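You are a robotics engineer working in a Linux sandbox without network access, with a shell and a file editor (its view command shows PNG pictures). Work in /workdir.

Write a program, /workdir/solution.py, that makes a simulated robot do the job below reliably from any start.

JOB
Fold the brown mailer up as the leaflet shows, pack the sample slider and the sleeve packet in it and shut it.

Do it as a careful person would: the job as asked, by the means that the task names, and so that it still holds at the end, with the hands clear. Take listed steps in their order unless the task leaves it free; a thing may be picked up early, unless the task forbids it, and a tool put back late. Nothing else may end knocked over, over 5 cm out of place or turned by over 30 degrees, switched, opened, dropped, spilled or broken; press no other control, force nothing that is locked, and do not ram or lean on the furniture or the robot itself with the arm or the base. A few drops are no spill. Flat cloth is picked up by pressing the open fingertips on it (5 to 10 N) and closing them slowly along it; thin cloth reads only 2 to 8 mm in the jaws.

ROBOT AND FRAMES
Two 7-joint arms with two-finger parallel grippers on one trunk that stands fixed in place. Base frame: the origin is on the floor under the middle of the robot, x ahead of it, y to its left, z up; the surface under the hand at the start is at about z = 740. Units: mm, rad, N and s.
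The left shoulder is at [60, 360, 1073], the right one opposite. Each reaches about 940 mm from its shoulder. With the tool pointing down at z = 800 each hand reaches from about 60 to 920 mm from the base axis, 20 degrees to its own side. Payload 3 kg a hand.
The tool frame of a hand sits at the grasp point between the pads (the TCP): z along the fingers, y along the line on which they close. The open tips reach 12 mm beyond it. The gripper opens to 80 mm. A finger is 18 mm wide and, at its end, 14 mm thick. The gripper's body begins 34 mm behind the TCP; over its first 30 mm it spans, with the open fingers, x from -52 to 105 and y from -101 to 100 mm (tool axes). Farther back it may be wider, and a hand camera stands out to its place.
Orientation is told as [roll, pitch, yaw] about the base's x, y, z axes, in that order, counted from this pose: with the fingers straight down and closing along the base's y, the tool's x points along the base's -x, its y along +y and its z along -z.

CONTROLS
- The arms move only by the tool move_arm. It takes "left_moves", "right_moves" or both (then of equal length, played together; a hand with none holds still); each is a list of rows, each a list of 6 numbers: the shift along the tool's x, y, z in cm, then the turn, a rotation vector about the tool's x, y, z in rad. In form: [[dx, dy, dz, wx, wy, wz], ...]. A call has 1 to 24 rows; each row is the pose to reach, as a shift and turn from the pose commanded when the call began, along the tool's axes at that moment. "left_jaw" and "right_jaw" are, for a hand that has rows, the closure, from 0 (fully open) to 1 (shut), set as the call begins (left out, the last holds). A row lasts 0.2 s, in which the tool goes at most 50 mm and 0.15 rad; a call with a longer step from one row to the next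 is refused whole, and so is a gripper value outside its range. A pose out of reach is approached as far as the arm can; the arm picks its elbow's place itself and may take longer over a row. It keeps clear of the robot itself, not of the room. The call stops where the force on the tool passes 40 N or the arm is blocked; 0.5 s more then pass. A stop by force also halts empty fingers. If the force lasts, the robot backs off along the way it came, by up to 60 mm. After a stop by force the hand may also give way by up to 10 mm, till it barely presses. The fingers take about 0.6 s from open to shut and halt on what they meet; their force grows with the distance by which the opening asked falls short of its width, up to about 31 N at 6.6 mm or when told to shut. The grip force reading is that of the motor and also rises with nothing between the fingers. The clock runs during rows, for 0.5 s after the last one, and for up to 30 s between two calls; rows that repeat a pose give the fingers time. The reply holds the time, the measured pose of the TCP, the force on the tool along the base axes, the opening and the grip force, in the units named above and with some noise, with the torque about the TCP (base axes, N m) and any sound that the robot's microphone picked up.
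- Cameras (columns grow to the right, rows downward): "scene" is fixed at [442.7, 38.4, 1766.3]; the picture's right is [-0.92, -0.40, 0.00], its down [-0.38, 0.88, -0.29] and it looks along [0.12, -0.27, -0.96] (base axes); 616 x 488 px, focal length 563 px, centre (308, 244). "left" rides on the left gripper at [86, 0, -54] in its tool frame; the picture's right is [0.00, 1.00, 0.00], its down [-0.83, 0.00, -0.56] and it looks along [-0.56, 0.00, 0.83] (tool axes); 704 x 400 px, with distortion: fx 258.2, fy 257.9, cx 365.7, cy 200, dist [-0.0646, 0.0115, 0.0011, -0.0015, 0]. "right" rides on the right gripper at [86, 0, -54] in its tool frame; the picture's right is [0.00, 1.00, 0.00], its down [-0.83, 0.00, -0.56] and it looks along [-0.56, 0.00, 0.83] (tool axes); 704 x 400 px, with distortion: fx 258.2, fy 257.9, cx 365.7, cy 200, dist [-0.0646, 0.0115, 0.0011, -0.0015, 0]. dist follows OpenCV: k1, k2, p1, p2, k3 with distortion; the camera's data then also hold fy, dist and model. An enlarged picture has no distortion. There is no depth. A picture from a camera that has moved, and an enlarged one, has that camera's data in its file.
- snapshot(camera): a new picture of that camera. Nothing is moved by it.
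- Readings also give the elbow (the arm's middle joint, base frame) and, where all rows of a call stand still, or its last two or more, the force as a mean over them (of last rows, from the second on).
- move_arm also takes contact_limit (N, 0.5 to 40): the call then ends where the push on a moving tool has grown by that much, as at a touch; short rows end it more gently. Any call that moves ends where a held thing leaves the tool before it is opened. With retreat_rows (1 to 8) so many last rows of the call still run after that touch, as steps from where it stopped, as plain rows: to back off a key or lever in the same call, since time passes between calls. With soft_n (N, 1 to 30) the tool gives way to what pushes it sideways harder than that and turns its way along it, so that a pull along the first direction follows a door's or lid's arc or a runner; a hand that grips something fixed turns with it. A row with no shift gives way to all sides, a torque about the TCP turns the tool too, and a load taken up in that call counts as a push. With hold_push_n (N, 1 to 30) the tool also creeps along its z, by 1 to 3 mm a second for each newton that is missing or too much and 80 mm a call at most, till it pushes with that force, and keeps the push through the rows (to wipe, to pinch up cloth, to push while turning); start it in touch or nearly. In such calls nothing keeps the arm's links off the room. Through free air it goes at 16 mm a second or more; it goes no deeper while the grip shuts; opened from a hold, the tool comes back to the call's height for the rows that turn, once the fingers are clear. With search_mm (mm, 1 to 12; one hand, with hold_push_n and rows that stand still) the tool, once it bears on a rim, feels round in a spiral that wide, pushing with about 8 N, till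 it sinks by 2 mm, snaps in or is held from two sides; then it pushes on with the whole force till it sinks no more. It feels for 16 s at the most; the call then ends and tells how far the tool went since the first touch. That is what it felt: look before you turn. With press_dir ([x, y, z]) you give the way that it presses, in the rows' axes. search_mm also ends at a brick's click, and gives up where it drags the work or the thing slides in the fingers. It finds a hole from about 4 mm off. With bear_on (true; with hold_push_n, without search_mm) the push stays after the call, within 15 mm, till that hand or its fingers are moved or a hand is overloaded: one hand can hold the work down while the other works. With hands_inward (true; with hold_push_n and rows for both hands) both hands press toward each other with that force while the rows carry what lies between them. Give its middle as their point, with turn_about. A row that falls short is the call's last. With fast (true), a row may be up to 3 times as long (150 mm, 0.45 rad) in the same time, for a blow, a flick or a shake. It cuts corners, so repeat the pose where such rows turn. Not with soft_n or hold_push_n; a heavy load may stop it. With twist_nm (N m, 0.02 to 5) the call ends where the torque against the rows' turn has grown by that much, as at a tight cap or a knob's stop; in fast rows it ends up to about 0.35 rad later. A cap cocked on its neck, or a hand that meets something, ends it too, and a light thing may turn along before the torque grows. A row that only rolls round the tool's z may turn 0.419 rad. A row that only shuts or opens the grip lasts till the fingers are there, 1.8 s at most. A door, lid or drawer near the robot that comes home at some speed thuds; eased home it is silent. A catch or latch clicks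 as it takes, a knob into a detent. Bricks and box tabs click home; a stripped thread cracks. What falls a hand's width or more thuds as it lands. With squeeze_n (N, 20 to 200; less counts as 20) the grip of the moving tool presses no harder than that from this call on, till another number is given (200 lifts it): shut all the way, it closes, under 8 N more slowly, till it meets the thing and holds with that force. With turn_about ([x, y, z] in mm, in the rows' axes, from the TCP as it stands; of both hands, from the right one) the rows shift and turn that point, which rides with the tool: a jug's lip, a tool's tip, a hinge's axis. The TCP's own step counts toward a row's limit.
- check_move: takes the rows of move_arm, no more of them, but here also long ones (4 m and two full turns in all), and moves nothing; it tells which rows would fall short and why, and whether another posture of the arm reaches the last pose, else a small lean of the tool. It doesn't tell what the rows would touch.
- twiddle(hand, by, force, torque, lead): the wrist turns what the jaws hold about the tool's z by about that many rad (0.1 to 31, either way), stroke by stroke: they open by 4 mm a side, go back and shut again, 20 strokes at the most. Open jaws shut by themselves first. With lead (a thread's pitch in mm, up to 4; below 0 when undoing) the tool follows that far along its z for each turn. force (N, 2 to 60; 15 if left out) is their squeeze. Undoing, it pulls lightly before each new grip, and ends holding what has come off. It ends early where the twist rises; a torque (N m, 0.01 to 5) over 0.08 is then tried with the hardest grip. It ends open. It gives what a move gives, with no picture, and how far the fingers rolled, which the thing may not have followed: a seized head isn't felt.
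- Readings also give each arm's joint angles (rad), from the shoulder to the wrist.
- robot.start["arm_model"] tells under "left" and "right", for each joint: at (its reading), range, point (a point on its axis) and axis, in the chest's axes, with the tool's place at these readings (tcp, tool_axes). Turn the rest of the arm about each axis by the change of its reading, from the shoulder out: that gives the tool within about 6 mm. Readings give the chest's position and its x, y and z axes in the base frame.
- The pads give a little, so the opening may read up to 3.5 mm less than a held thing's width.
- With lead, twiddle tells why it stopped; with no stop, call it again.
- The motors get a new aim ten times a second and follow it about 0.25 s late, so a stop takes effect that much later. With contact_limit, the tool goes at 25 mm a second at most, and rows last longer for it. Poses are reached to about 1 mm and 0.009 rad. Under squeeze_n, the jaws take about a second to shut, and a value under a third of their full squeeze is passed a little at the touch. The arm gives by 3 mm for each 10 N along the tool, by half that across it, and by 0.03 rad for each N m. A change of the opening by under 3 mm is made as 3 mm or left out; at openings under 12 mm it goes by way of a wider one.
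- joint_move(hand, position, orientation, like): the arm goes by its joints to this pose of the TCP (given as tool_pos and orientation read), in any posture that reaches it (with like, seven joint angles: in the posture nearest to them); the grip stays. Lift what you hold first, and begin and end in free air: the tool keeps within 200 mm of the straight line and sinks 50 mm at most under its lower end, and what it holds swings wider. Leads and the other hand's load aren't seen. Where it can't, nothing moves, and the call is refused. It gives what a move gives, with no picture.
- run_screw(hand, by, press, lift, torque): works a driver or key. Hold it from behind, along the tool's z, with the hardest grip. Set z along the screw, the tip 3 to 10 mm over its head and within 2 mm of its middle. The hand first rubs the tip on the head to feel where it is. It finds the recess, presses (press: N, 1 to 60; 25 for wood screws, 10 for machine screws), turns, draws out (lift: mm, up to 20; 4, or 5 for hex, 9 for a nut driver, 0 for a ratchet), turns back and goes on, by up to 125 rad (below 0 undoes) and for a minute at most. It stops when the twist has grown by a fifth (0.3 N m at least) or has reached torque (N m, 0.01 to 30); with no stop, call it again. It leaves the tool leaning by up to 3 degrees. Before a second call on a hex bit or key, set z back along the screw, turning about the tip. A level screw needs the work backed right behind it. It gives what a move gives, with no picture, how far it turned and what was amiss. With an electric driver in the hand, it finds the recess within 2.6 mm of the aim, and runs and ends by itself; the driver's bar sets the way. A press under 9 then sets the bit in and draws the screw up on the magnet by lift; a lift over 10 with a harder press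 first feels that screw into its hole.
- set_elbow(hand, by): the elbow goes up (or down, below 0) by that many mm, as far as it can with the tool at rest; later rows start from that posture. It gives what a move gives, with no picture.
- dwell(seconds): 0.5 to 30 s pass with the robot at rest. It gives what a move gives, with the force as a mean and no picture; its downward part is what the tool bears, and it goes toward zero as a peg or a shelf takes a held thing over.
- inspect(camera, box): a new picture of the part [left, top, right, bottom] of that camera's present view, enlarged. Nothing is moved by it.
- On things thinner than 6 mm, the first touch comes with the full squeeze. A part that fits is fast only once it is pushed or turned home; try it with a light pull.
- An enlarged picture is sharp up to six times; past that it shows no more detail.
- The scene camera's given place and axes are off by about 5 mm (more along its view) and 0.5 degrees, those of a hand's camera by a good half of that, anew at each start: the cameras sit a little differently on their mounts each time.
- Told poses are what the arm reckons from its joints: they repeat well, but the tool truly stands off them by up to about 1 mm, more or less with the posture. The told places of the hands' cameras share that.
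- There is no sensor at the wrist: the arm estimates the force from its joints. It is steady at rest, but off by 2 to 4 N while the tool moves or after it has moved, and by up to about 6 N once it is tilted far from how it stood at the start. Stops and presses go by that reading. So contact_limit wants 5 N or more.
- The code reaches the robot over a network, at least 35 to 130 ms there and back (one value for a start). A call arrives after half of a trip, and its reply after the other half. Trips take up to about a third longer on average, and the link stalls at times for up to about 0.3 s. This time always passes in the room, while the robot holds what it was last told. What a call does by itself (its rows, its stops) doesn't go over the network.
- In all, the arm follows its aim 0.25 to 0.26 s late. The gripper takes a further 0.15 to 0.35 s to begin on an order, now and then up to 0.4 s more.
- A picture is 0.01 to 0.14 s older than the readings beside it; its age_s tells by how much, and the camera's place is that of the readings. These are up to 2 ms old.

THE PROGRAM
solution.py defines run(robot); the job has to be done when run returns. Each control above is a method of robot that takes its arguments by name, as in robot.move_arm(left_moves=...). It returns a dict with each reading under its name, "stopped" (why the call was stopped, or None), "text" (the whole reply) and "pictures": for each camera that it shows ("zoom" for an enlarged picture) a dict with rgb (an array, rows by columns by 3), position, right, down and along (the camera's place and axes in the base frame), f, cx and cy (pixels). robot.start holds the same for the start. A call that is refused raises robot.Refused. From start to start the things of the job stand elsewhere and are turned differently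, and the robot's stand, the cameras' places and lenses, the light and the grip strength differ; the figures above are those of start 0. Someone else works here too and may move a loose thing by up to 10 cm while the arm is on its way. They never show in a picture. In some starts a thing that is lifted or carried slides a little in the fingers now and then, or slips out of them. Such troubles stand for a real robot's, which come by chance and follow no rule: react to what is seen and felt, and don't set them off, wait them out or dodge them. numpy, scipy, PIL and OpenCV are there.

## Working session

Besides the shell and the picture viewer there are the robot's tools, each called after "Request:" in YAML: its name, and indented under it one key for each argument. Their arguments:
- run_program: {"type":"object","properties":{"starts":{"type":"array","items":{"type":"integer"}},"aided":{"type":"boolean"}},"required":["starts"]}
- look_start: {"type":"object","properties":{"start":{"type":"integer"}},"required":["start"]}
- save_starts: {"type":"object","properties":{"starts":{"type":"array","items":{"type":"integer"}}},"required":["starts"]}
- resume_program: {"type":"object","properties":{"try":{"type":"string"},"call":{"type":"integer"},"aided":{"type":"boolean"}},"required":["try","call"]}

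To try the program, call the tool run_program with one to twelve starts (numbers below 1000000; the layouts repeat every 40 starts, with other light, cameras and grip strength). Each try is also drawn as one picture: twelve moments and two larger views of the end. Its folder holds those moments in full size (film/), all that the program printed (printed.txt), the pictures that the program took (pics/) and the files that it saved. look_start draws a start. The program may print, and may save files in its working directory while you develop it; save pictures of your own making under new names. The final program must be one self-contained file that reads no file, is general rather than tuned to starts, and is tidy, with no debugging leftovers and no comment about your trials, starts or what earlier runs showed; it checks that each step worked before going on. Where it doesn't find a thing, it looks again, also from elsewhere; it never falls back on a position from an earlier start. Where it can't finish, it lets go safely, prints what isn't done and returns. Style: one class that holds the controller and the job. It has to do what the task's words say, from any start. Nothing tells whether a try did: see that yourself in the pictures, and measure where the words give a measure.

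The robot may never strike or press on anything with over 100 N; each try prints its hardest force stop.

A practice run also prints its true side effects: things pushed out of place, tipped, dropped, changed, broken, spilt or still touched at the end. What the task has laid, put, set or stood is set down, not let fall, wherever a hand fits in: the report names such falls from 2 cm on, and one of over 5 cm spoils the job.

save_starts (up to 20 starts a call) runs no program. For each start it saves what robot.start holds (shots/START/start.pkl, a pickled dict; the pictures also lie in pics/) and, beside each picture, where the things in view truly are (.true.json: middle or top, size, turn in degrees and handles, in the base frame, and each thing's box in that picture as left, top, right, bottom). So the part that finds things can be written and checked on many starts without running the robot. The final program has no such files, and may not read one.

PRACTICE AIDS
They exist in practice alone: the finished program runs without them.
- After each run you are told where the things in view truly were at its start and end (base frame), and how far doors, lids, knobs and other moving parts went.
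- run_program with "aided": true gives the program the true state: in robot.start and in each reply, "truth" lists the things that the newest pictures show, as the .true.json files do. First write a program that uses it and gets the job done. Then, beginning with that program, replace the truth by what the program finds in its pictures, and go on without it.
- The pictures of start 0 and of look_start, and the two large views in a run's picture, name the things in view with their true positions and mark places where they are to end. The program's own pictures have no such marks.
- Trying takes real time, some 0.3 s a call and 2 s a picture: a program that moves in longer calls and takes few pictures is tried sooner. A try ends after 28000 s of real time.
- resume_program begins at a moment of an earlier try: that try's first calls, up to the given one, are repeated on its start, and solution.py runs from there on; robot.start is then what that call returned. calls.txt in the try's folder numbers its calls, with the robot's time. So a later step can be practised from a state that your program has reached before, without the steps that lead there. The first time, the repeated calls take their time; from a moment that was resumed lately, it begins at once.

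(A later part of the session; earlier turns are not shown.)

```bash
cd /workdir/dev; cat head.py ctl.py; cat b.sh x.sh d.sh
```

```text
"""Fold the brown mailer, pack the slider and the sleeve packet in it and shut it.

Lengths are in mm and angles in degrees. The box frame has its origin on the table under the middle
of the mailer's floor, y toward the lid and z up. Folding motions are written in that frame for the
right hand; the left hand plays their mirror image.
"""
import re

import cv2
import numpy as np
from scipy import ndimage
from scipy.spatial.transform import Rotation

RIGHT, LEFT = 1, -1
HAND = {RIGHT: "right", LEFT: "left"}
TABLE = 740.0
CARD = 3.0
TIP = np.array([8.9, 13.0, 12.3])  # half width, thickness and reach of a fingertip
CAMERA = np.array([86.0, 0.0, -54.0])
INWARD, FORWARD, OUTWARD = 0, 90, 180  # yaws of a hand in the box frame, named for where its camera stands
SHOULDER = np.array([60.0, 360.0])
REACH = 785.0  # over the table from a shoulder, with the fingers down
STIFFNESS = 2.8  # N for each mm that the arm gives

# Postures to ask of joint_move
ELBOW_UP = [0.35, -0.1, 0.1, 2.5, 0.2, 0.8, -0.7]
WRIST_ROLLED = [0.5, 0.6, 0.0, 2.5, -1.5, 0.9, 0.7]
ELBOW_OUT = [-1.2, 0.6, 1.3, 2.5, 0.8, 1.0, 0.7]

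LOOSE = dict(x=20, y=20, yaw=10)  # spread of a pose that the pictures alone decide
ITEMS = {"slider": LEFT, "packet": RIGHT}  # the half of the box that each goes into


def vec(*values):
    return np.array(values, float)


def cos_sin(angle):
    return np.cos(np.radians(angle)), np.sin(np.radians(angle))


def wrap(angle, period=360):
    return (angle + period / 2) % period - period / 2


def distance(a, b):
    return np.hypot(a["x"] - b["x"], a["y"] - b["y"])


def rot(axis, angle):
    return Rotation.from_euler(axis, angle, degrees=True).as_matrix()


def facing(yaw, lean=0, pitch=0):
    """Fingers down and turned by yaw; then the wrist leans toward +x by lean and toward -y by pitch."""
    return rot("x", pitch) @ rot("y", lean) @ rot("z", yaw) @ np.diag([-1.0, 1.0, -1.0])


def reaching(point, axes, offset):
    """The pose that brings a place on the hand (offset, in tool axes) to a point."""
    return vec(*point) - axes @ vec(*offset), axes


def shifted(pose, *shift):
    return pose[0] + vec(*shift), pose[1]


def turned(pose, axis, angle, pivot):
    turn = rot(axis, angle)
    return vec(*pivot) + turn @ (pose[0] - vec(*pivot)), turn @ pose[1]


def mirrored(s, pose):
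    flip = np.diag([s, 1.0, 1.0])
    return flip @ pose[0], flip @ pose[1] @ np.diag([1.0, s, 1.0])


def rectangle(x0, x1, y0, y1):
    return [(x0, y0), (x1, y0), (x1, y1), (x0, y1)]


def mailer_panels():
    """name: (parent, point on the crease, direction of the crease, outline in the flat blank)"""
    def both(half):
        return half + [(-x, y) for x, y in reversed(half)]

    ear = [(90, 57.2), (139.7, 57.2), (139.7, 99), (115, 113.4), (90, 115)]
    wing = [(82, 119), (92, 121.5), (101, 125.5), (110, 132), (120, 141.5), (136, 164), (136, 195.3), (82, 215.3)]
    inner = [(163.1, 51), (224, 48.4), (224, 39), (226.4, 38), (226.4, 19), (224, 18)]
    panels = {
        "floor": (None, None, None, rectangle(-93.3, 93.3, -54, 54)),
        "front": ("floor", (0, -54), (-1, 0), both([(90, -54), (90, -117), (10.5, -117), (8, -110), (3, -106.8)])),
        "back": ("floor", (0, 54), (1, 0), rectangle(-90, 90, 54, 117)),
        "lid": ("back", (0, 117), (1, 0), rectangle(-82.3, 82.3, 117, 221.5)),
        "tuck": ("lid", (0, 221.5), (1, 0),
                 both([(77.2, 221.5), (77.2, 258), (75, 266), (70, 272.5), (63, 277), (56, 278.6)])),
    }
    for s, side in HAND.items():
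        for name, parent, crease, outline in (
                ("front ear", "front", 90, [(x, -y) for x, y in ear]),
                ("back ear", "back", 90, ear),
                ("wing", "lid", 82, wing),
                ("outer", "floor", 93.3, rectangle(93.3, 156.3, -55.5, 55.5)),
                ("top", side + " outer", 156.3, rectangle(156.3, 163.1, -51, 51)),
                ("inner", side + " top", 163.1, inner + [(x, -y) for x, y in reversed(inner)])):
            panels[f"{side} {name}"] = (parent, (s * crease, 0), (0, -s), [(s * x, y) for x, y in outline])
    return panels


def slab(length, width):
    return {"body": (None, None, None, rectangle(-length / 2, length / 2, -width / 2, width / 2))}


# What is matched in the pictures: panels, their thickness and the height of their middle.
LOOKS = {
    "mailer": (mailer_panels(), CARD, CARD / 2),
    "slider": (slab(90, 44), 18.0, 9.0),
    "packet": (slab(70, 44), 0.0, 19.0),
}


class Setback(Exception):
    """A step did not come out as it should."""


class Packer:
    def __init__(self, robot):
        self.robot = robot
        self.readings = robot.start
        self.aim = {s: self.pose(s) for s in HAND}
        self.mount = {s: np.zeros(6) for s in HAND}
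        self.balance = {}
        self.edge = None
        self.things = {}
        self.holder = None
        self.clicks = 0

    # Moving

    def keep(self, reply):
        if "left_tool_pos" in reply:
            self.readings = reply
        self.clicks += sum(line.count("click") for line in reply["text"].splitlines() if line.startswith("heard"))
        return reply

    def pose(self, s):
        turn = Rotation.from_euler("xyz", self.readings[HAND[s] + "_orientation"]).as_matrix()
        return vec(*self.readings[HAND[s] + "_tool_pos"]), turn @ facing(0)

    def gap(self, s):
        return self.readings[HAND[s] + "_finger_gap"]

    def wait(self, seconds):
        self.keep(self.robot.dwell(seconds=seconds))

    def rows(self, paths, step, turn):
        """Cut the paths of one or both hands into rows of at most step and turn."""
        rows = {s: [self.aim[s]] for s in paths}
        for goals in zip(*paths.values()):
            legs = {s: (rows[s][-1], goal[0] - rows[s][-1][0],
                        Rotation.from_matrix(rows[s][-1][1].T @ goal[1]).as_rotvec()) for s, goal in zip(paths, goals)}
            count = int(max(max(np.linalg.norm(shift) / step, np.degrees(np.linalg.norm(spin)) / turn)
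                            for _, shift, spin in legs.values()) - 1e-6) + 1
            for s, ((place, axes), shift, spin) in legs.items():
                rows[s] += [(place + shift * t, axes @ Rotation.from_rotvec(spin * t).as_matrix())
                            for t in np.arange(1, count + 1) / count]
        return {s: rows[s][1:] for s in paths}

    def send(self, rows, **options):
        for s in rows:
            place, axes = self.aim[s]
            options[HAND[s] + "_moves"] = [
                [*((p - place) @ axes / 10).tolist(), *Rotation.from_matrix(axes.T @ r).as_rotvec().tolist()]
                for p, r in rows[s]]
        return self.keep(self.robot.move_arm(**options))

    def play(self, paths, opening=None, step=40, turn=7.4, hold=0, may_stop=False, **options):
        """Move hands through lists of base-frame poses. Returns whether they came to the end.
        Card that slides out from between the fingers stops a call; the stroke then goes on from there."""
        rows = {s: path + path[-1:] * hold for s, path in self.rows(paths, step, turn).items()}
        jaws = {} if opening is None else {HAND[s] + "_jaw": 1 - opening / 80 for s in rows}
        chances = 3
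        while any(rows.values()):
            reply = self.send({s: rows[s][:24] for s in rows}, **jaws, **options)
            if not reply["stopped"] and "short by" not in reply["text"]:
                self.aim.update({s: rows[s][:24][-1] for s in rows})
                rows, jaws = {s: rows[s][24:] for s in rows}, {}
                continue
            meant = dict(self.aim)
            self.aim.update({s: self.pose(s) for s in (HAND if reply["stopped"] else rows)})
            let_out = re.search(r"row (\d+).*left the tool", reply["stopped"] or "")
            if may_stop:
                return False
            if not let_out or not chances:
                raise Setback(reply["stopped"] or "a pose is out of reach")
            chances -= 1
            rows = self.rows({s: rows[s][max(int(let_out[1]) - 1, 0):] if s in rows else [meant[s]] * len(
                next(iter(rows.values()))[max(int(let_out[1]) - 1, 0):]) for s in HAND}, step, turn)
        return True

    def swing_arm(self, s, pose, posture=ELBOW_UP):
        orientation = Rotation.from_matrix(pose[1] @ facing(0)).as_euler("xyz")
        reply = self.keep(self.robot.joint_move(hand=HAND[s], position=pose[0].tolist(),
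                                                orientation=orientation.tolist(), like=posture))
        self.aim[s] = self.pose(s) if reply["stopped"] else pose
        if reply["stopped"]:
            raise Setback(reply["stopped"])

    def jaws(self, s, opening, hold=0):
        self.play({s: [self.aim[s]]}, opening, hold=hold)

    @property
    def box(self):
        return self.things["mailer"]

    def frame(self):
        return vec(self.box["x"], self.box["y"], TABLE), rot("z", self.box["yaw"])

    def to_base(self, s, pose):
        (origin, axes), (place, turn) = self.frame(), mirrored(s, pose)
        return origin + axes @ place, axes @ turn

    def to_box(self, s, pose):
        origin, axes = self.frame()
        return mirrored(s, ((pose[0] - origin) @ axes, axes.T @ pose[1]))

    def here(self, s):
        return self.to_box(s, self.aim[s])

    def stroke(self, s, poses, opening=None, **how):
        """Move one hand through box-frame poses."""
        return self.play({s: [self.to_base(s, pose) for pose in poses]}, opening, **how)

    def withdraw(self, s):
        """Go up and out to the hand's own side, where the arm is free to change its posture."""
        place, axes = self.aim[s]
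        station = vec(max(self.box["x"], 430), self.box["y"] - 290 * s, TABLE + 220)
        if np.linalg.norm(place - station) > 1:
            self.play({s: [(vec(*place[:2], max(place[2], TABLE + 110)), axes), (station, axes)]})
        return station

    def approach(self, s, pose, posture=ELBOW_UP):
        """Come to a box-frame pose from above, in a fresh posture."""
        self.swing_arm(s, (self.withdraw(s), self.to_base(s, pose)[1]), posture)
        self.stroke(s, [shifted(pose, 0, 0, max(110 - pose[0][2], 0)), pose])

    def press(self, s, point, axes, force, opening):
        """Bear down on flat card with the lower fingertip."""
        pose = vec(*point, CARD + np.abs(axes[2]) @ (TIP + [0, opening / 2, 0])), axes
        self.stroke(s, [shifted(pose, 0, 0, 12)])
        self.stroke(s, [shifted(pose, 0, 0, 3)], step=5)
        self.stroke(s, [shifted(pose, 0, 0, -force / STIFFNESS)], step=1.2)

    def bear(self, s, force=10):
        """Raise or lower a hand that holds the box until it presses it on the table with this force."""
        for _ in range(5):
            missing = force - (self.pose(s)[0] - self.aim[s][0])[2] * STIFFNESS
            if abs(missing) < 2.5:
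                return
            self.play({s: [shifted(self.aim[s], 0, 0, -min(missing / STIFFNESS, 4))]}, step=1.3)

    def pinch(self, s, what):
        self.jaws(s, 0, hold=5)
        if not 1.5 < self.gap(s) < 5:
            raise Setback(f"the fingers missed the {what}")
#!/bin/bash
# b.sh final | b.sh [UNTIL] [run_dir step]
cd /workdir/dev
cat head.py ctl.py see.py job.py > ../solution.py
[ "$1" = final ] && exit
python - "$@" <<'P'
import sys,glob
a=sys.argv[1:]+['']*3;R=None
if a[1]:
    f=sorted(glob.glob(f'/workdir/runs/{a[1]}*/state_{a[2]}_*.txt'))[-1];R=(a[2],int(f[:-4].split('_')[-1]),open(f).read());print(f.split('/')[3],'call',R[1])
open('/workdir/solution.py','a').write(open('harness.py').read()+f'\nRESUME={R!r}\nUNTIL={a[0]!r}\n')
P
python -c "exec(open('/workdir/solution.py').read())"
#!/bin/bash
# x.sh run step call file : run the experiment in file (def exp(c)) with the state saved before step, resumed at call
cd /workdir/dev; ./b.sh "" $1 $2 >/dev/null
cat $4 >> ../solution.py
cat >> ../solution.py <<P

def run(robot):
    c=Dev(robot,$3);vars(c).update(pickle.loads(zlib.decompress(base64.b64decode(RESUME[2]))));c.aim={s:c.pose(s) for s in HAND}
    try: exp(c)
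    except Exception as e:
        tb=traceback.extract_tb(e.__traceback__);c.true('FAILED %r at %s'%(e,' > '.join('%s:%d'%(t.name,t.lineno) for t in tb if t.name not in('g','run','f'))))
P
#!/bin/bash
# d.sh [run prefix] : dev.txt of the newest run(s)
cd /workdir/runs; n=${1:-$(ls | tail -1 | cut -c1-3)}
for d in ${n}*; do echo "=== $d"; grep -v "^#[0-9]* t[0-9]* \(inspect  true-est([^)]*) $\)" $d/dev.txt | cut -c1-230 | tail -${2:-60}; done
```

```bash
cd /workdir/dev; cat see.py
```

```text
    # Seeing

    def view(self, s):
        """A new picture from one hand's camera."""
        picture = self.keep(self.robot.snapshot(camera=HAND[s]))["pictures"][HAND[s]]
        return dict(picture, hand=s, axes=np.column_stack([picture[k] for k in ("right", "down", "along")]))

    def camera(self, view, mount=None):
        """Place and axes of a view's camera, corrected for how it sits on its mount."""
        mount = self.mount[view["hand"]] if mount is None else mount
        return (view["position"] + view["axes"] @ mount[:3],
                view["axes"] @ Rotation.from_rotvec(np.radians(mount[3:])).as_matrix())

    def project(self, view, points, mount=None):
        place, axes = self.camera(view, mount)
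        local = (points - place) @ axes
        x, y = np.moveaxis(np.clip(local[..., :2] / np.maximum(local[..., 2:], 1), -2, 2), -1, 0)
        k1, k2, p1, p2, k3 = view["dist"]
        r2 = x * x + y * y
        gain = 1 + r2 * (k1 + r2 * (k2 + r2 * k3))
        return np.stack([view["cx"] + view["f"] * (x * gain + 2 * p1 * x * y + p2 * (r2 + 2 * x * x)),
                         view["cy"] + view["fy"] * (y * gain + p1 * (r2 + 2 * y * y) + 2 * p2 * x * y)], -1) - 0.5

    @staticmethod
    def sample(image, pixels, outside=0.0):
        pixels = pixels.astype(np.float32)
        return cv2.remap(image, pixels[..., 0], pixels[..., 1], cv2.INTER_LINEAR, borderValue=[outside] * 3)

    def from_above(self, view, image, xs, ys, height=0.0):
        """The image laid out on a level grid of base x (rows) and y (columns)."""
        grid = np.stack(np.meshgrid(xs, ys, [TABLE + height], indexing="ij"), -1)[:, :, 0]
        return self.sample(image, self.project(view, grid))

    def colour(self, view, thing):
        """How strongly each pixel shows the colour of a thing; the table gives 0 in light and shade."""
        if thing not in view:
            r, g, b = np.moveaxis(view["rgb"].astype(np.float32) * self.balance[view["hand"]], -1, 0)
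            if thing == "mailer":
                strength = r - b
            elif thing == "slider":
                strength = b - np.maximum(r, g)
            else:
                scale = view["f"] / (view["position"][2] - TABLE)
                around = ndimage.percentile_filter(g[4::8, 4::8], 60, int(22 * scale) + 1)
                white = np.minimum(g, 1.25 * np.minimum(r, b)) - 1.1 * cv2.resize(around, g.shape[::-1])
                strength = np.maximum(white, 0) + 2 * np.maximum(g - np.maximum(r, b) - 3, 0)
                strength = ndimage.grey_closing(strength, int(7 * scale) | 1)
            view[thing] = np.maximum(strength, 0).astype(np.float32)
        return view[thing]

    def presence(self, view, thing):
        """Near 1 on a thing and near 0 elsewhere."""
        level = view["rgb"].astype(np.float32) @ self.balance[view["hand"]] + 90
        return np.clip(cv2.GaussianBlur(self.colour(view, thing) / level, (0, 0), 0.8) * 12 - 0.5, 0, 1)

    @staticmethod
    def placed(thing, state):
        """Rotation and shift that take each panel from its flat outline to the base frame."""
        panels, _, height = LOOKS[thing]
        frames = {}
        for name, (parent, point, direction, _) in panels.items():
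            if parent is None:
                frames[name] = rot("z", state["yaw"]), vec(state["x"], state["y"], TABLE + height)
                continue
            turn = Rotation.from_rotvec(vec(*direction, 0) * np.radians(state.get(name, 0))).as_matrix()
            axes, shift = frames[parent]
            frames[name] = axes @ turn, shift + axes @ (vec(*point, 0) - turn @ vec(*point, 0))
        return np.array([f[0] for f in frames.values()]), np.array([f[1] for f in frames.values()])

    def outline(self, view, thing, state):
        """Points on the thing's silhouette: their panel, place on it, place in the room, pixel,
        outward direction in the picture and the width in pixels of the cut edge that shows there."""
        panels, thickness, _ = LOOKS[thing]
        eye = self.camera(view)[0]
        mask = np.zeros((2 * view["rgb"].shape[0], 2 * view["rgb"].shape[1]), np.float32)
        parts = []
        for index, (panel, axes, shift) in enumerate(zip(panels.values(), *self.placed(thing, state))):
            corners = np.c_[panel[3], np.zeros(len(panel[3]))]
            sides = np.roll(corners, -1, 0) - corners
            lengths = np.linalg.norm(sides, axis=1)
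            counts = np.maximum(lengths / 3, 1).astype(int)
            points = np.vstack([c + np.outer((np.arange(n) + 0.5) / n, d) for c, d, n in zip(corners, sides, counts)])
            along = np.repeat(sides / lengths[:, None], counts, 0)
            outward = np.cross(along, [0, 0, np.sign(np.cross(corners, sides).sum())])
            ring = np.insert(points, np.cumsum(counts) - counts, corners, 0)
            for depth in np.linspace(-0.5, 0.5, 5) * thickness:
                pixels = self.project(view, (ring + [0, 0, depth]) @ axes.T + shift)
                cv2.fillPoly(mask, [np.round(pixels * 16).astype(np.int32)], 1, shift=3)
            to_eye = (eye - shift) @ axes - points
            cut = (outward * to_eye).sum(1) > 0
            points[:, 2] = np.sign(to_eye[:, 2]) * thickness / 2 * ~cut
            world = points @ axes.T + shift
            pixel = self.project(view, world)
            normal = (self.project(view, world + along @ axes.T) - pixel) @ [[0, 1], [-1, 0]]
            normal /= np.linalg.norm(normal, axis=1, keepdims=True) + 1e-9
            normal *= np.sign(((self.project(view, world + outward @ axes.T) - pixel) * normal).sum(1))[:, None]
            width = cut * np.abs(((self.project(view, world + axes[:, 2] * thickness) - pixel) * normal).sum(1))
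            parts.append((np.full(len(points), index), points, world, pixel, normal, width))
        index, points, world, pixel, normal, width = map(np.concatenate, zip(*parts))
        offsets = (width[:, None] / 2 + [2, 4, 1]) * [1, 1, -1]
        covered = self.sample(mask, 2 * (pixel[:, None] + normal[:, None] * offsets[..., None]), 0.5)
        keep = (covered[:, :2].max(1) < 0.1) & (covered[:, 2] > 0.9)
        return index[keep], points[keep], world[keep], pixel[keep], normal[keep], width[keep]

    def edges(self, view, thing, state, reach):
        """Pair silhouette points with the places within reach (pixels) where the thing's colour ends."""
        index, points, _, pixel, normal, width = self.outline(view, thing, state)
        if not len(index):
            return index, points, pixel, normal, width, 0
        steps = np.arange(-reach - 2.5, reach + 2.6, 0.5)
        profile = self.sample(cv2.GaussianBlur(self.colour(view, thing), (0, 0), 0.6),
                              pixel[:, None] + normal[:, None] * steps[:, None], np.nan)
        slope = profile[:, :-2] - profile[:, 2:]
        before, here, after = slope[:, 3:-5], slope[:, 4:-4], slope[:, 5:-3]
        inside, beyond = profile[:, :-10], profile[:, 10:]
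        valid = (here >= before) & (here > after) & (inside - beyond > 12) & (beyond < 0.5 * inside)
        score = np.where(valid, here * (1 - beyond / (inside + 1)) ** 2, 0)
        found = np.flatnonzero(score.max(1) > 0)
        best = found, score.argmax(1)[found]
        offset = steps[5:-5][best[1]] + 0.25 * (before - after)[best] / (before - 2 * here + after)[best]
        return (index[found], points[found], pixel[found] + normal[found] * offset[:, None], normal[found],
                width[found], len(index))

    def fit(self, views, thing, guess, spread, calibrate=False, reaches=(10, 6, 4, 3)):
        """Adjust the entries of a state that are named in spread (and the camera mounts, if asked) until
        the silhouettes lie on the pictures' edges. Returns the state and the share of points that agree."""
        names = list(spread)
        hands = sorted({view["hand"] for view in views}) if calibrate else []
        prior = np.r_[[guess.get(name, 0) for name in names], np.zeros(6 * len(hands))]
        sigma = np.r_[list(spread.values()), [3, 3, 5, 0.3, 0.3, 0.3] * len(hands)]
        values = np.concatenate([prior[:len(names)]] + [self.mount[s] for s in hands])

        def unpack(values):
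            return dict(guess, **dict(zip(names, values))), dict(zip(hands, values[len(names):].reshape(-1, 6)))

        def residuals(values):
            state, mounts = unpack(values)
            axes, shifts = self.placed(thing, state)
            misses = []
            for view, (index, points, pixel, normal, _, _) in zip(views, pairs):
                world = np.einsum("nij,nj->ni", axes[index], points) + shifts[index]
                misses.append(((self.project(view, world, mounts.get(view["hand"])) - pixel) * normal).sum(1))
            return np.concatenate(misses)

        for reach in reaches:
            pairs = [self.edges(view, thing, unpack(values)[0], reach) for view in views]
            noise = np.hypot(reach / 6, np.concatenate([pair[4] for pair in pairs]) / 2)
            for _ in range(5):
                miss = residuals(values)
                slopes = np.column_stack([(residuals(values + d) - miss) * 100 for d in np.eye(len(values)) / 100])
                weighted = slopes.T * (0.02 if calibrate else 0.2) / (noise ** 2 + miss ** 2)
                values = values - np.linalg.solve(weighted @ slopes + np.diag(sigma ** -2.0),
                                                  weighted @ miss + (values - prior) / sigma ** 2)
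            self.mount.update(unpack(values)[1])
        agree = np.sum(np.abs(residuals(values)) < 3 * noise)
        return unpack(values)[0], agree / max(sum(pair[5] for pair in pairs), 20)

    def search(self, view, thing, guess, span, turn, band):
        """The state within span and turn of the guess that has the most of the thing's colour a band's
        width inside its silhouette and the least outside."""
        _, _, world, pixel, normal, _ = self.outline(view, thing, guess)
        if not len(world):
            return guess
        place, axes = self.camera(view)
        chosen = slice(None, None, len(world) // 120 + 1)
        middle = vec(guess["x"], guess["y"], 0)
        rays = (world - place)[chosen]
        across = normal[chosen] @ axes[:, :2].T
        across -= rays * ((across * rays).sum(1) / (rays * rays).sum(1))[:, None]
        across *= band / np.linalg.norm(across, axis=1, keepdims=True)
        if np.ptp(world[:, 2]) < 20:
            across -= rays * across[:, 2:] / rays[:, 2:]
        points = np.r_[world[chosen] - across, world[chosen] + across] - middle
        steps = np.arange(-span, span + 1e-3, 0.7 * band)
        shifts = np.stack(np.meshgrid(steps, steps, [0]), -1).reshape(-1, 3) + middle
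        image = self.presence(view, thing)
        best = -np.inf, guess
        for yaw in np.arange(-turn, turn + 1e-3, 50 * band / np.linalg.norm(points[:, :2], axis=1).max()):
            seen = self.sample(image, self.project(view, points @ rot("z", yaw).T + shifts[:, None]))
            scores = seen @ np.repeat([1, -1], len(rays))
            if scores.max() > best[0]:
                x, y, _ = shifts[scores.argmax()]
                best = scores.max(), dict(guess, x=x, y=y, yaw=wrap(guess["yaw"] + yaw))
        return best[1]

    def spot(self, view, thing):
        """Look all over the table for a thing that lies flat; None if it does not show."""
        xs, ys = np.arange(self.edge - 150, self.edge + 440, 2.0), np.arange(-750, 750, 2.0)
        image = self.from_above(view, self.presence(view, thing), xs, ys, LOOKS[thing][2])
        _, _, stats, middles = cv2.connectedComponentsWithStats((image > 0.3).astype(np.uint8))
        area, span, turn, band = (1e5, 90, 180, 18) if thing == "mailer" else (3800, 20, 90, 7)
        misfit = np.abs(np.log(4 * stats[1:, cv2.CC_STAT_AREA] / area))
        for blob in np.argsort(misfit)[:min(6, np.sum(misfit < 1.5))] + 1:
            guess = dict(x=xs[int(middles[blob, 1])], y=ys[int(middles[blob, 0])], yaw=0.0)
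            state, share = self.fit([view], thing, self.search(view, thing, guess, span, turn, band), LOOSE)
            if share > 0.6 and (thing != "packet" or self.striped(view, state)):
                return state
        return None

    def striped(self, view, state):
        """Whether one long edge of a would-be packet is green and the other white."""
        axes, shift = (frames[0] for frames in self.placed("packet", state))
        grid = np.stack(np.meshgrid(np.arange(-30, 31, 3), [-17.5, 17.5], [0]), -1)[:, :, 0]
        rgb = self.sample(view["rgb"], self.project(view, grid @ axes.T + shift)) * self.balance[view["hand"]]
        return np.ptp(np.median((rgb[..., 1] - rgb[..., 0]) / (rgb[..., 1] + 20), 1)) > 0.07

    def read_table(self, views):
        """Find the table's front edge and take each camera's white balance from the grey top."""
        xs, ys = np.arange(240, 600, 1.0), np.arange(-420, 421, 6.0)
        rises = []
        for view in views:
            grey = self.from_above(view, view["rgb"].astype(np.float32).mean(2), xs, ys)
            rises.append(grey[6:] - grey[:-6])
        self.edge = xs[3 + np.median(np.hstack(rises), 1).argmax()]
        for view in views:
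            top = self.from_above(view, view["rgb"], np.arange(15, 400, 6.0) + self.edge, ys).reshape(-1, 3) + 1.0
            self.balance[view["hand"]] = np.median(top[:, 1:2] / top, 0).astype(np.float32)
```

```bash
cd /workdir/dev; sed -n 1,330p job.py
```

```text
    def aim_camera(self, eye, target):
        """The hand's pose that puts its camera at eye with target in the clear part of the picture."""
        dx, dy, dz = target - eye
        tilt = np.degrees(np.arctan2(np.hypot(dx, dy), -dz))
        return reaching(eye, rot("z", np.degrees(np.arctan2(dy, dx))) @ facing(0, 22 - tilt), CAMERA)

    def overview(self, shift=(0, 0, 0)):
        """Both cameras' pictures of the whole table."""
        poses = {s: [shifted(self.aim[s], 0, 0, max(TABLE + 180 - self.aim[s][0][2], 0)),
                     shifted((vec(420, -220 * s, TABLE + 500), facing(0, 6)), *shift)] for s in HAND}
        self.play(poses, 80)
        return [self.view(s) for s in HAND]

    def survey(self, *names):
        """Find things that lie flat anywhere on the table, from further places if need be."""
        missing = list(names)
        for shift in ((0, 0, 0), (110, 70, -70), (60, -110, -120), (-40, 0, 40)):
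            views = self.overview(shift)
            if self.edge is None:
                self.read_table(views)
            for thing in list(missing):
                state = self.spot(views[0], thing) or self.spot(views[1], thing)
                if state:
                    self.things[thing] = self.fit(views, thing, state, LOOSE)[0]
                    missing.remove(thing)
            if not missing:
                return views
        raise Setback("cannot see the " + " or the ".join(missing))

    def calibrate(self):
        """Learn how the cameras sit on their mounts from views of the flat blank from several sides."""
        for _ in range(3):
            self.survey("mailer")
            middle = self.to_base(RIGHT, (vec(0, 60, 0), np.eye(3)))[0]
            views = []
            for s in HAND:
                self.play({-s: [(vec(400, 400 * s, TABLE + 410), facing(0))]})
                for yaw, height, back in ((0, 380, 80), (70 * s, 330, 120), (-50 * s, 300, 26)):
                    eye = middle + rot("z", yaw) @ vec(-back, 0, height)
                    self.play({s: [self.aim_camera(eye, middle)]}, hold=2)
                    views.append(self.view(s))
            self.play({LEFT: [(vec(400, 400, TABLE + 410), facing(0))]})
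            state, _ = self.fit(views, "mailer", self.box, LOOSE, calibrate=True, reaches=(10, 6, 4, 3, 3))
            if all(self.fit([view], "mailer", state, dict(x=0.1), reaches=(3,))[1] > 0.7 for view in views):
                return
            self.mount = {s: np.zeros(6) for s in HAND}
        raise Setback("the pictures of the blank do not agree")

    def inspect(self, **folds):
        """Look at the mailer with the free hands and bring its pose and folds up to date.
        folds: what has changed since the last look, as name=(expected angle, spread)."""
        origin = self.frame()[0]
        views = []
        for s in HAND:
            if s != self.holder:
                eye = vec(max(origin[0], 430) - 120, origin[1] - 270 * s, TABLE + 370)
                self.withdraw(s)
                self.swing_arm(s, self.aim_camera(eye, origin + [0, 0, 50]))
                self.jaws(s, 80)
                views.append(self.view(s))
        spread = dict({name: 2 for name in LOOKS["mailer"][0] if name != "floor"}, **LOOSE)
        guess = dict(self.box)
        for name, (angle, width) in folds.items():
            guess[name.replace("_", " ")], spread[name.replace("_", " ")] = angle, width
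        state, share = self.fit(views, "mailer", guess, spread, reaches=(14, 10, 6, 4, 3))
        self.things["mailer"] = state
        return views, share

    # The slider and the packet

    def pick_up(self, thing):
        """Take an item across its width, by its upper half, and lift it a little. Returns the hand."""
        for _ in range(5):
            s = RIGHT if self.things[thing]["y"] < 0 else LEFT
            self.play({s: [self.over(thing, 200), self.over(thing, 110)]}, 80, hold=1)
            state = self.spot(self.view(s), thing)
            if not state:
                self.survey(thing)
                continue
            known, self.things[thing] = self.things[thing], state
            if distance(state, known) > 15:
                continue
            self.play({s: [self.over(thing, 110), self.over(thing, 38)]})
            if self.play({s: [self.over(thing, 20)]}, step=4, may_stop=True, contact_limit=10):
                self.jaws(s, 0, hold=4)
                self.play({s: [self.over(thing, 30)]}, step=5, may_stop=True)
                if self.carries(s):
                    return s
            self.jaws(s, 80, hold=2)
            self.play({s: [shifted(self.aim[s], 0, 0, 90)]})
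        raise Setback(f"cannot pick up the {thing}")

    def over(self, thing, height):
        state = self.things[thing]
        return vec(state["x"], state["y"], TABLE + height), rot("z", wrap(state["yaw"], 180)) @ facing(0, -5)

    def carries(self, s):
        return 38 < self.gap(s) < 48

    def keep_out(self, xs, ys, course):
        """The parts of the table that the blank and the hands will sweep."""
        mask = np.zeros((len(xs), len(ys)), np.uint8)

        def cover(points):
            cells = (np.asarray(points)[:, 1::-1] - [ys[0], xs[0]]) / (xs[1] - xs[0])
            cv2.fillPoly(mask, [np.round(cells).astype(np.int32)], 1)

        for state in course + [dict(x=x, y=0, yaw=-90) for x in (self.goal(), max(self.goal() - 108, 424))]:
            for panel, axes, shift in zip(LOOKS["mailer"][0].values(), *self.placed("mailer", state)):
                cover(np.c_[panel[3], np.zeros(len(panel[3]))] @ axes.T + shift)
        goal = vec(max(self.goal(), 424), 0)
        cover(goal + rectangle(-32, 32, -345, 345))
        cover(goal + rectangle(-110, 170, -215, 215))
        return ndimage.distance_transform_edt(mask == 0) * (xs[1] - xs[0]) < 22

    def clear_away(self, thing, views, course):
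        """Move an item to the nearest bare place if it lies in the way. Returns whether it did."""
        xs, ys = np.arange(self.edge - 60, self.edge + 480, 4), np.arange(-700, 700, 4)
        state = self.things[thing]
        offsets = np.stack(np.meshgrid(*[np.arange(-60, 61, 4)] * 2, [0], indexing="ij"), -1)[:, :, 0]
        footprint = (np.abs(offsets @ rot("z", state["yaw"]))[..., :2] <= LOOKS[thing][0]["body"][3][2]).all(-1)
        away = np.hypot(xs[:, None] - state["x"], ys - state["y"])
        swept = ndimage.binary_dilation(self.keep_out(xs, ys, course), footprint)
        if not swept.flat[away.argmin()]:
            return False
        view = views[int(state["y"] > 0)]
        rgb = self.from_above(view, view["rgb"], xs, ys) * self.balance[view["hand"]]
        grey = rgb.mean(2) / np.median(rgb[20:100, 70:-70].mean(2))
        bare = (np.abs(np.log(grey + 0.01)) < 0.45) & (np.ptp(rgb, axis=2) < 0.2 * rgb.max(2)) | (away < 70)
        bare[xs < self.edge + 5] = False
        taken = swept | ndimage.binary_dilation(~ndimage.median_filter(bare, 3), footprint)
        cost = np.where(ndimage.binary_dilation(taken, iterations=5) | (xs[:, None] > self.edge + 300), np.inf, away)
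        if np.isinf(cost.min()):
            raise Setback(f"there is no room to put the {thing} aside")
        row, column = np.unravel_index(cost.argmin(), cost.shape)
        s = self.pick_up(thing)
        self.things[thing].update(x=xs[row], y=ys[column])
        if self.play({s: [self.over(thing, 30)]}, step=20, may_stop=True):
            self.play({s: [self.over(thing, 19.5)]}, step=2.5, may_stop=True, contact_limit=8)
        self.jaws(s, 80, hold=2)
        return True

    def pack(self, thing):
        half = ITEMS[thing]
        s = self.pick_up(thing)
        axes = facing(FORWARD, 0, 5)
        x = 34 * half * s
        self.stroke(s, [(vec(250, -12, 30), axes), (vec(190, -12, 30), axes), (vec(190, -12, 96), axes),
                        (vec(x, -12, 96), axes), (vec(x, 2, 96), axes), (vec(x, 2, 48), axes)], step=20)
        self.stroke(s, [(vec(x, 2, 35.5), axes)], step=3, may_stop=True, contact_limit=10)
        self.jaws(s, 52, hold=3)
        self.stroke(s, [(vec(x, 2, 90), axes), (vec(x, -14, 110), axes), (vec(250, -14, 140), axes)], step=20)

    # Bringing the blank to the table's edge

    def goal(self):
        """Where the floor's middle lies when the front wall overhangs with room for the hand under it."""
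        return np.clip(380, self.edge + 76, self.edge + 94)

    def course(self, turn, pull, count):
        """States of the blank as it turns about its centre of mass, which goes to pull short of its goal."""
        def lever(yaw):
            return 62 * vec(*cos_sin(yaw + 90))

        start = vec(self.box["x"], self.box["y"]) + lever(self.box["yaw"])
        travel = vec(self.goal() + 62 - pull, 0) - start
        states = []
        for t in np.linspace(0, 1, count + 1):
            yaw = self.box["yaw"] + turn * t
            x, y = start + travel * min(t * (2 if abs(turn) > 40 else 1), 1) - lever(yaw)
            states.append(dict(x=x, y=y, yaw=yaw))
        return states

    @staticmethod
    def notch(state, corner, clearance):
        """Where a shut hand stands in the notch between an ear and a side of the blank."""
        c, n = cos_sin(state["yaw"])
        axes = np.array([[c, -n], [n, c]])
        return vec(state["x"], state["y"]) + axes @ (corner * (vec(139.7, 55.5) + clearance + TIP[:2] @ np.abs(axes)))

    def plan_slide(self):
        """The notch for the right hand, the turn and the pull that bring the blank furthest in one go."""
        def slack(state, corner):
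            right, left = self.notch(state, corner, 1), self.notch(state, -corner, 1)
            stretch = max(np.linalg.norm(left - SHOULDER), np.linalg.norm(right * [1, -1] - SHOULDER))
            return min(REACH - stretch, min(left[0], right[0]) - 240, (left - right)[1] - 70)

        wanted, plans = wrap(-90 - self.box["yaw"]), []
        for corner in (vec(1, 1), vec(1, -1), vec(-1, 1), vec(-1, -1)):
            for pull in (0, 28, 55):
                for turn in np.linspace(wanted, 0, int(abs(wanted) / 4) + 2):
                    room = min(slack(state, corner) for state in self.course(turn, pull, 12))
                    if room > 0:
                        plans.append((abs(wanted - turn) + pull / 4 - room / 1000, corner, turn, pull))
                        break
        if not plans:
            raise Setback("the blank lies out of reach")
        return min(plans, key=lambda plan: plan[0])[1:]

    def herd(self, corner, turn, pull):
        """Slide and turn the blank with a fingertip in each of two opposite notches of its outline."""
        def tips(states, clearance, heights):
            return {s: [(vec(*self.notch(state, corner * s, clearance), TABLE + TIP[2] + heights[s]), facing(0))
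                        for state in states] for s in HAND}

        def skim(states, clearance, **how):
            done = self.play(tips(states, clearance, heights), may_stop=True, **how)
            for s in HAND:
                heights[s] += 0.8 * (TABLE + TIP[2] + 1.3 - self.pose(s)[0][2])
            return done

        self.play({s: [(vec(self.box["x"], self.box["y"] - 250 * s, TABLE + 180), facing(0))] for s in HAND})
        self.play(tips([self.box], 12, dict.fromkeys(HAND, 110)), may_stop=True)
        state, share = self.fit([self.view(s) for s in HAND], "mailer", self.box, LOOSE)
        if share < 0.6 or distance(state, self.box) > 6:
            return
        self.things["mailer"] = state
        legs = int((np.radians(abs(turn)) * 200 + distance(state, self.course(turn, pull, 1)[1])) / 40) + 1
        course = self.course(turn, pull, 4 * legs)
        heights = dict.fromkeys(HAND, 1.3)
        if (self.play(tips([state], 12, dict.fromkeys(HAND, 10)), 0, may_stop=True)
                and skim([state], 12) and skim([state], 12) and skim([state], 1, step=4)
                and all(skim(course[first:first + 4], 1) for first in range(1, len(course), 4))):
            self.play(tips(course[-1:], 5, dict.fromkeys(HAND, 13)), may_stop=True)
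        self.play({s: [shifted(self.aim[s], 0, 0, 100)] for s in HAND}, may_stop=True)

    def lay_out(self):
        """Lay the blank with its lid away from the robot and its front wall over the table's edge."""
        for _ in range(14):
            views = self.survey("mailer", *ITEMS)
            plan = self.plan_slide()
            if any(self.clear_away(thing, views, self.course(*plan[1:], 40)) for thing in ITEMS):
                continue
            if abs(wrap(self.box["yaw"] + 90)) < 2.5 and abs(self.box["x"] - self.goal() - 1) < 5 and abs(self.box["y"]) < 12:
                return
            self.herd(*plan)
        raise Setback("cannot bring the blank to the table's edge")

    # Folding

    @staticmethod
    def on_front(x, depth, wall=90, lean=0, floor=0, slack=0):
        """A grip on the front wall, depth from its crease, while the floor is tipped up about the back crease."""
        (cf, sf), (cw, sw) = cos_sin(floor), cos_sin(wall)
        place = vec(x, 54 - (108 - slack) * cf - depth * cw, CARD / 2 + (108 - slack) * sf + depth * sw)
        return place, facing(OUTWARD, lean, 90 - wall)

    def raise_walls(self):
        """Lift the front wall where it overhangs, then tip the floor over by it to break the back crease."""
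        def under(angle, radius=62.3):
            (c, n), late = cos_sin(angle), np.clip(angle / 33 - 1, 0, 1)
            point = 70, -54 - radius * c - 1.5 * n, 1.5 + radius * n - 1.5 * c
            return reaching(point, facing(OUTWARD, 20 * late - 15, 30 * (1 - late)), (0, 40, -3))

        def tipped(angles, slack=0):
            return [self.on_front(70, 50, max(90, a - 8), 5, a, slack * min(a / 15, 1)) for a in angles]

        self.inspect()
        pin, prop = facing(OUTWARD, 28, 0.4), facing(OUTWARD, 30)
        self.approach(LEFT, (vec(35, 58, 80), pin))
        self.approach(RIGHT, shifted(under(0, 73), 0, 0, 70), WRIST_ROLLED)
        self.press(LEFT, (35, 58), pin, 22, 80)
        self.stroke(RIGHT, [under(0, 73), under(-8, 73), under(-8)], step=20)
        grip = tipped([0])[0]
        self.stroke(RIGHT, [under(angle) for angle in range(0, 67, 6)] + [shifted(grip, 0, 13, 8.5)], step=8)
        self.jaws(RIGHT, 16)
        self.stroke(RIGHT, [shifted(grip, 0, 11, 0), grip], step=8)
        self.pinch(RIGHT, "front wall")
        self.holder = RIGHT
        self.stroke(LEFT, [(vec(35, 58, 35), pin)])
        home = max(self.box["x"], 424)
        self.slide(np.clip(424, self.box["x"] - 108, self.box["x"]))
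        self.stroke(LEFT, [(vec(60, 200, 45), prop)], 20)
        self.press(LEFT, (60, 200), prop, 15, 0)
        self.stroke(RIGHT, tipped(range(8, 113, 8), 1))
        self.stroke(LEFT, [(vec(60, 200, 22), prop), (vec(70, 222, 30), prop), (vec(250, 222, 110), prop)])
        self.stroke(RIGHT, tipped(range(118, 143, 6), 1))
        self.wait(9)
        self.stroke(RIGHT, tipped(range(140, -1, -10)))
        self.slide(home)
        self.bear(RIGHT)
        self.inspect(front=(90, 2), back=(69, 6))

    def slide(self, x):
        """Push or pull the held box along the table."""
        self.play({self.holder: [shifted(self.aim[self.holder], x - self.box["x"], 0, 0)]}, step=15)
        self.box["x"] = x

    def fold_ears(self, s):
        """Sweep one side's two ears inward with a fingertip and hold each until its crease has set."""
        def front(x, y, z=32):
            return reaching((x, y, z), facing(FORWARD), (0, 46.5, 8))

        def behind(x, y, z=28):
            return reaching((x, y, z), facing(OUTWARD, 38), (0, -21.5, 8))

        def back(x, y, z=33):
            return reaching((x, y, z), facing(FORWARD, 0, 22), (0, 46.5, 8))

        self.approach(s, front(165, -80, 100))
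        self.stroke(s, [front(*p) for p in ((165, -80), (141, -75), (139, -50), (129, -35), (115, -25), (102, -18),
                                            (87, -14), (73, -17), (60, -21), (50, -26))], step=10)
        self.wait(3)
        self.stroke(s, [front(*p) for p in ((60, -21), (78, -20), (98, -22), (125, -22), (190, -22, 90))], step=15)
        self.view(s)
        self.stroke(s, [behind(190, 88, 90)], 30)
        self.stroke(s, [behind(*p) for p in ((170, 88), (132, 88), (132, 60), (125, 40), (111, 20), (140, 30),
                                             (180, 40))], step=12)
        self.stroke(s, [behind(200, 30, 80), back(175, 30, 70)], 80)
        self.stroke(s, [back(*p) for p in ((158, 30), (155, 60), (138, 58), (124, 40), (106, 24), (92, 20), (78, 22),
                                           (62, 30), (52, 38))], step=10)
        self.wait(3)
        self.stroke(s, [back(*p) for p in ((62, 30), (78, 22), (102, 18), (125, 18), (190, 20, 90))], step=15)
        self.inspect(**{HAND[s] + "_front_ear": (91, 2), HAND[s] + "_back_ear": (91, 2)})

    def tilt_front(self, angle):
        """Turn the held front wall inward about its crease."""
        start, count = self.here(self.holder), int(np.ceil(abs(angle) / 4))
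        self.stroke(self.holder, [turned(start, "x", -angle * (i + 1) / count, (0, -54, 0)) for i in range(count)])

    def hand_over(self, grip):
        """The free hand takes the front wall and the other lets go."""
        s = -self.holder
        self.approach(s, shifted(grip, 15, 0, 80))
        self.jaws(s, 16)
        self.stroke(s, [shifted(grip, 0, 0, 55), grip], step=15)
        self.pinch(s, "front wall")
        self.holder, old = s, self.here(-s)
        self.jaws(-s, 16)
```

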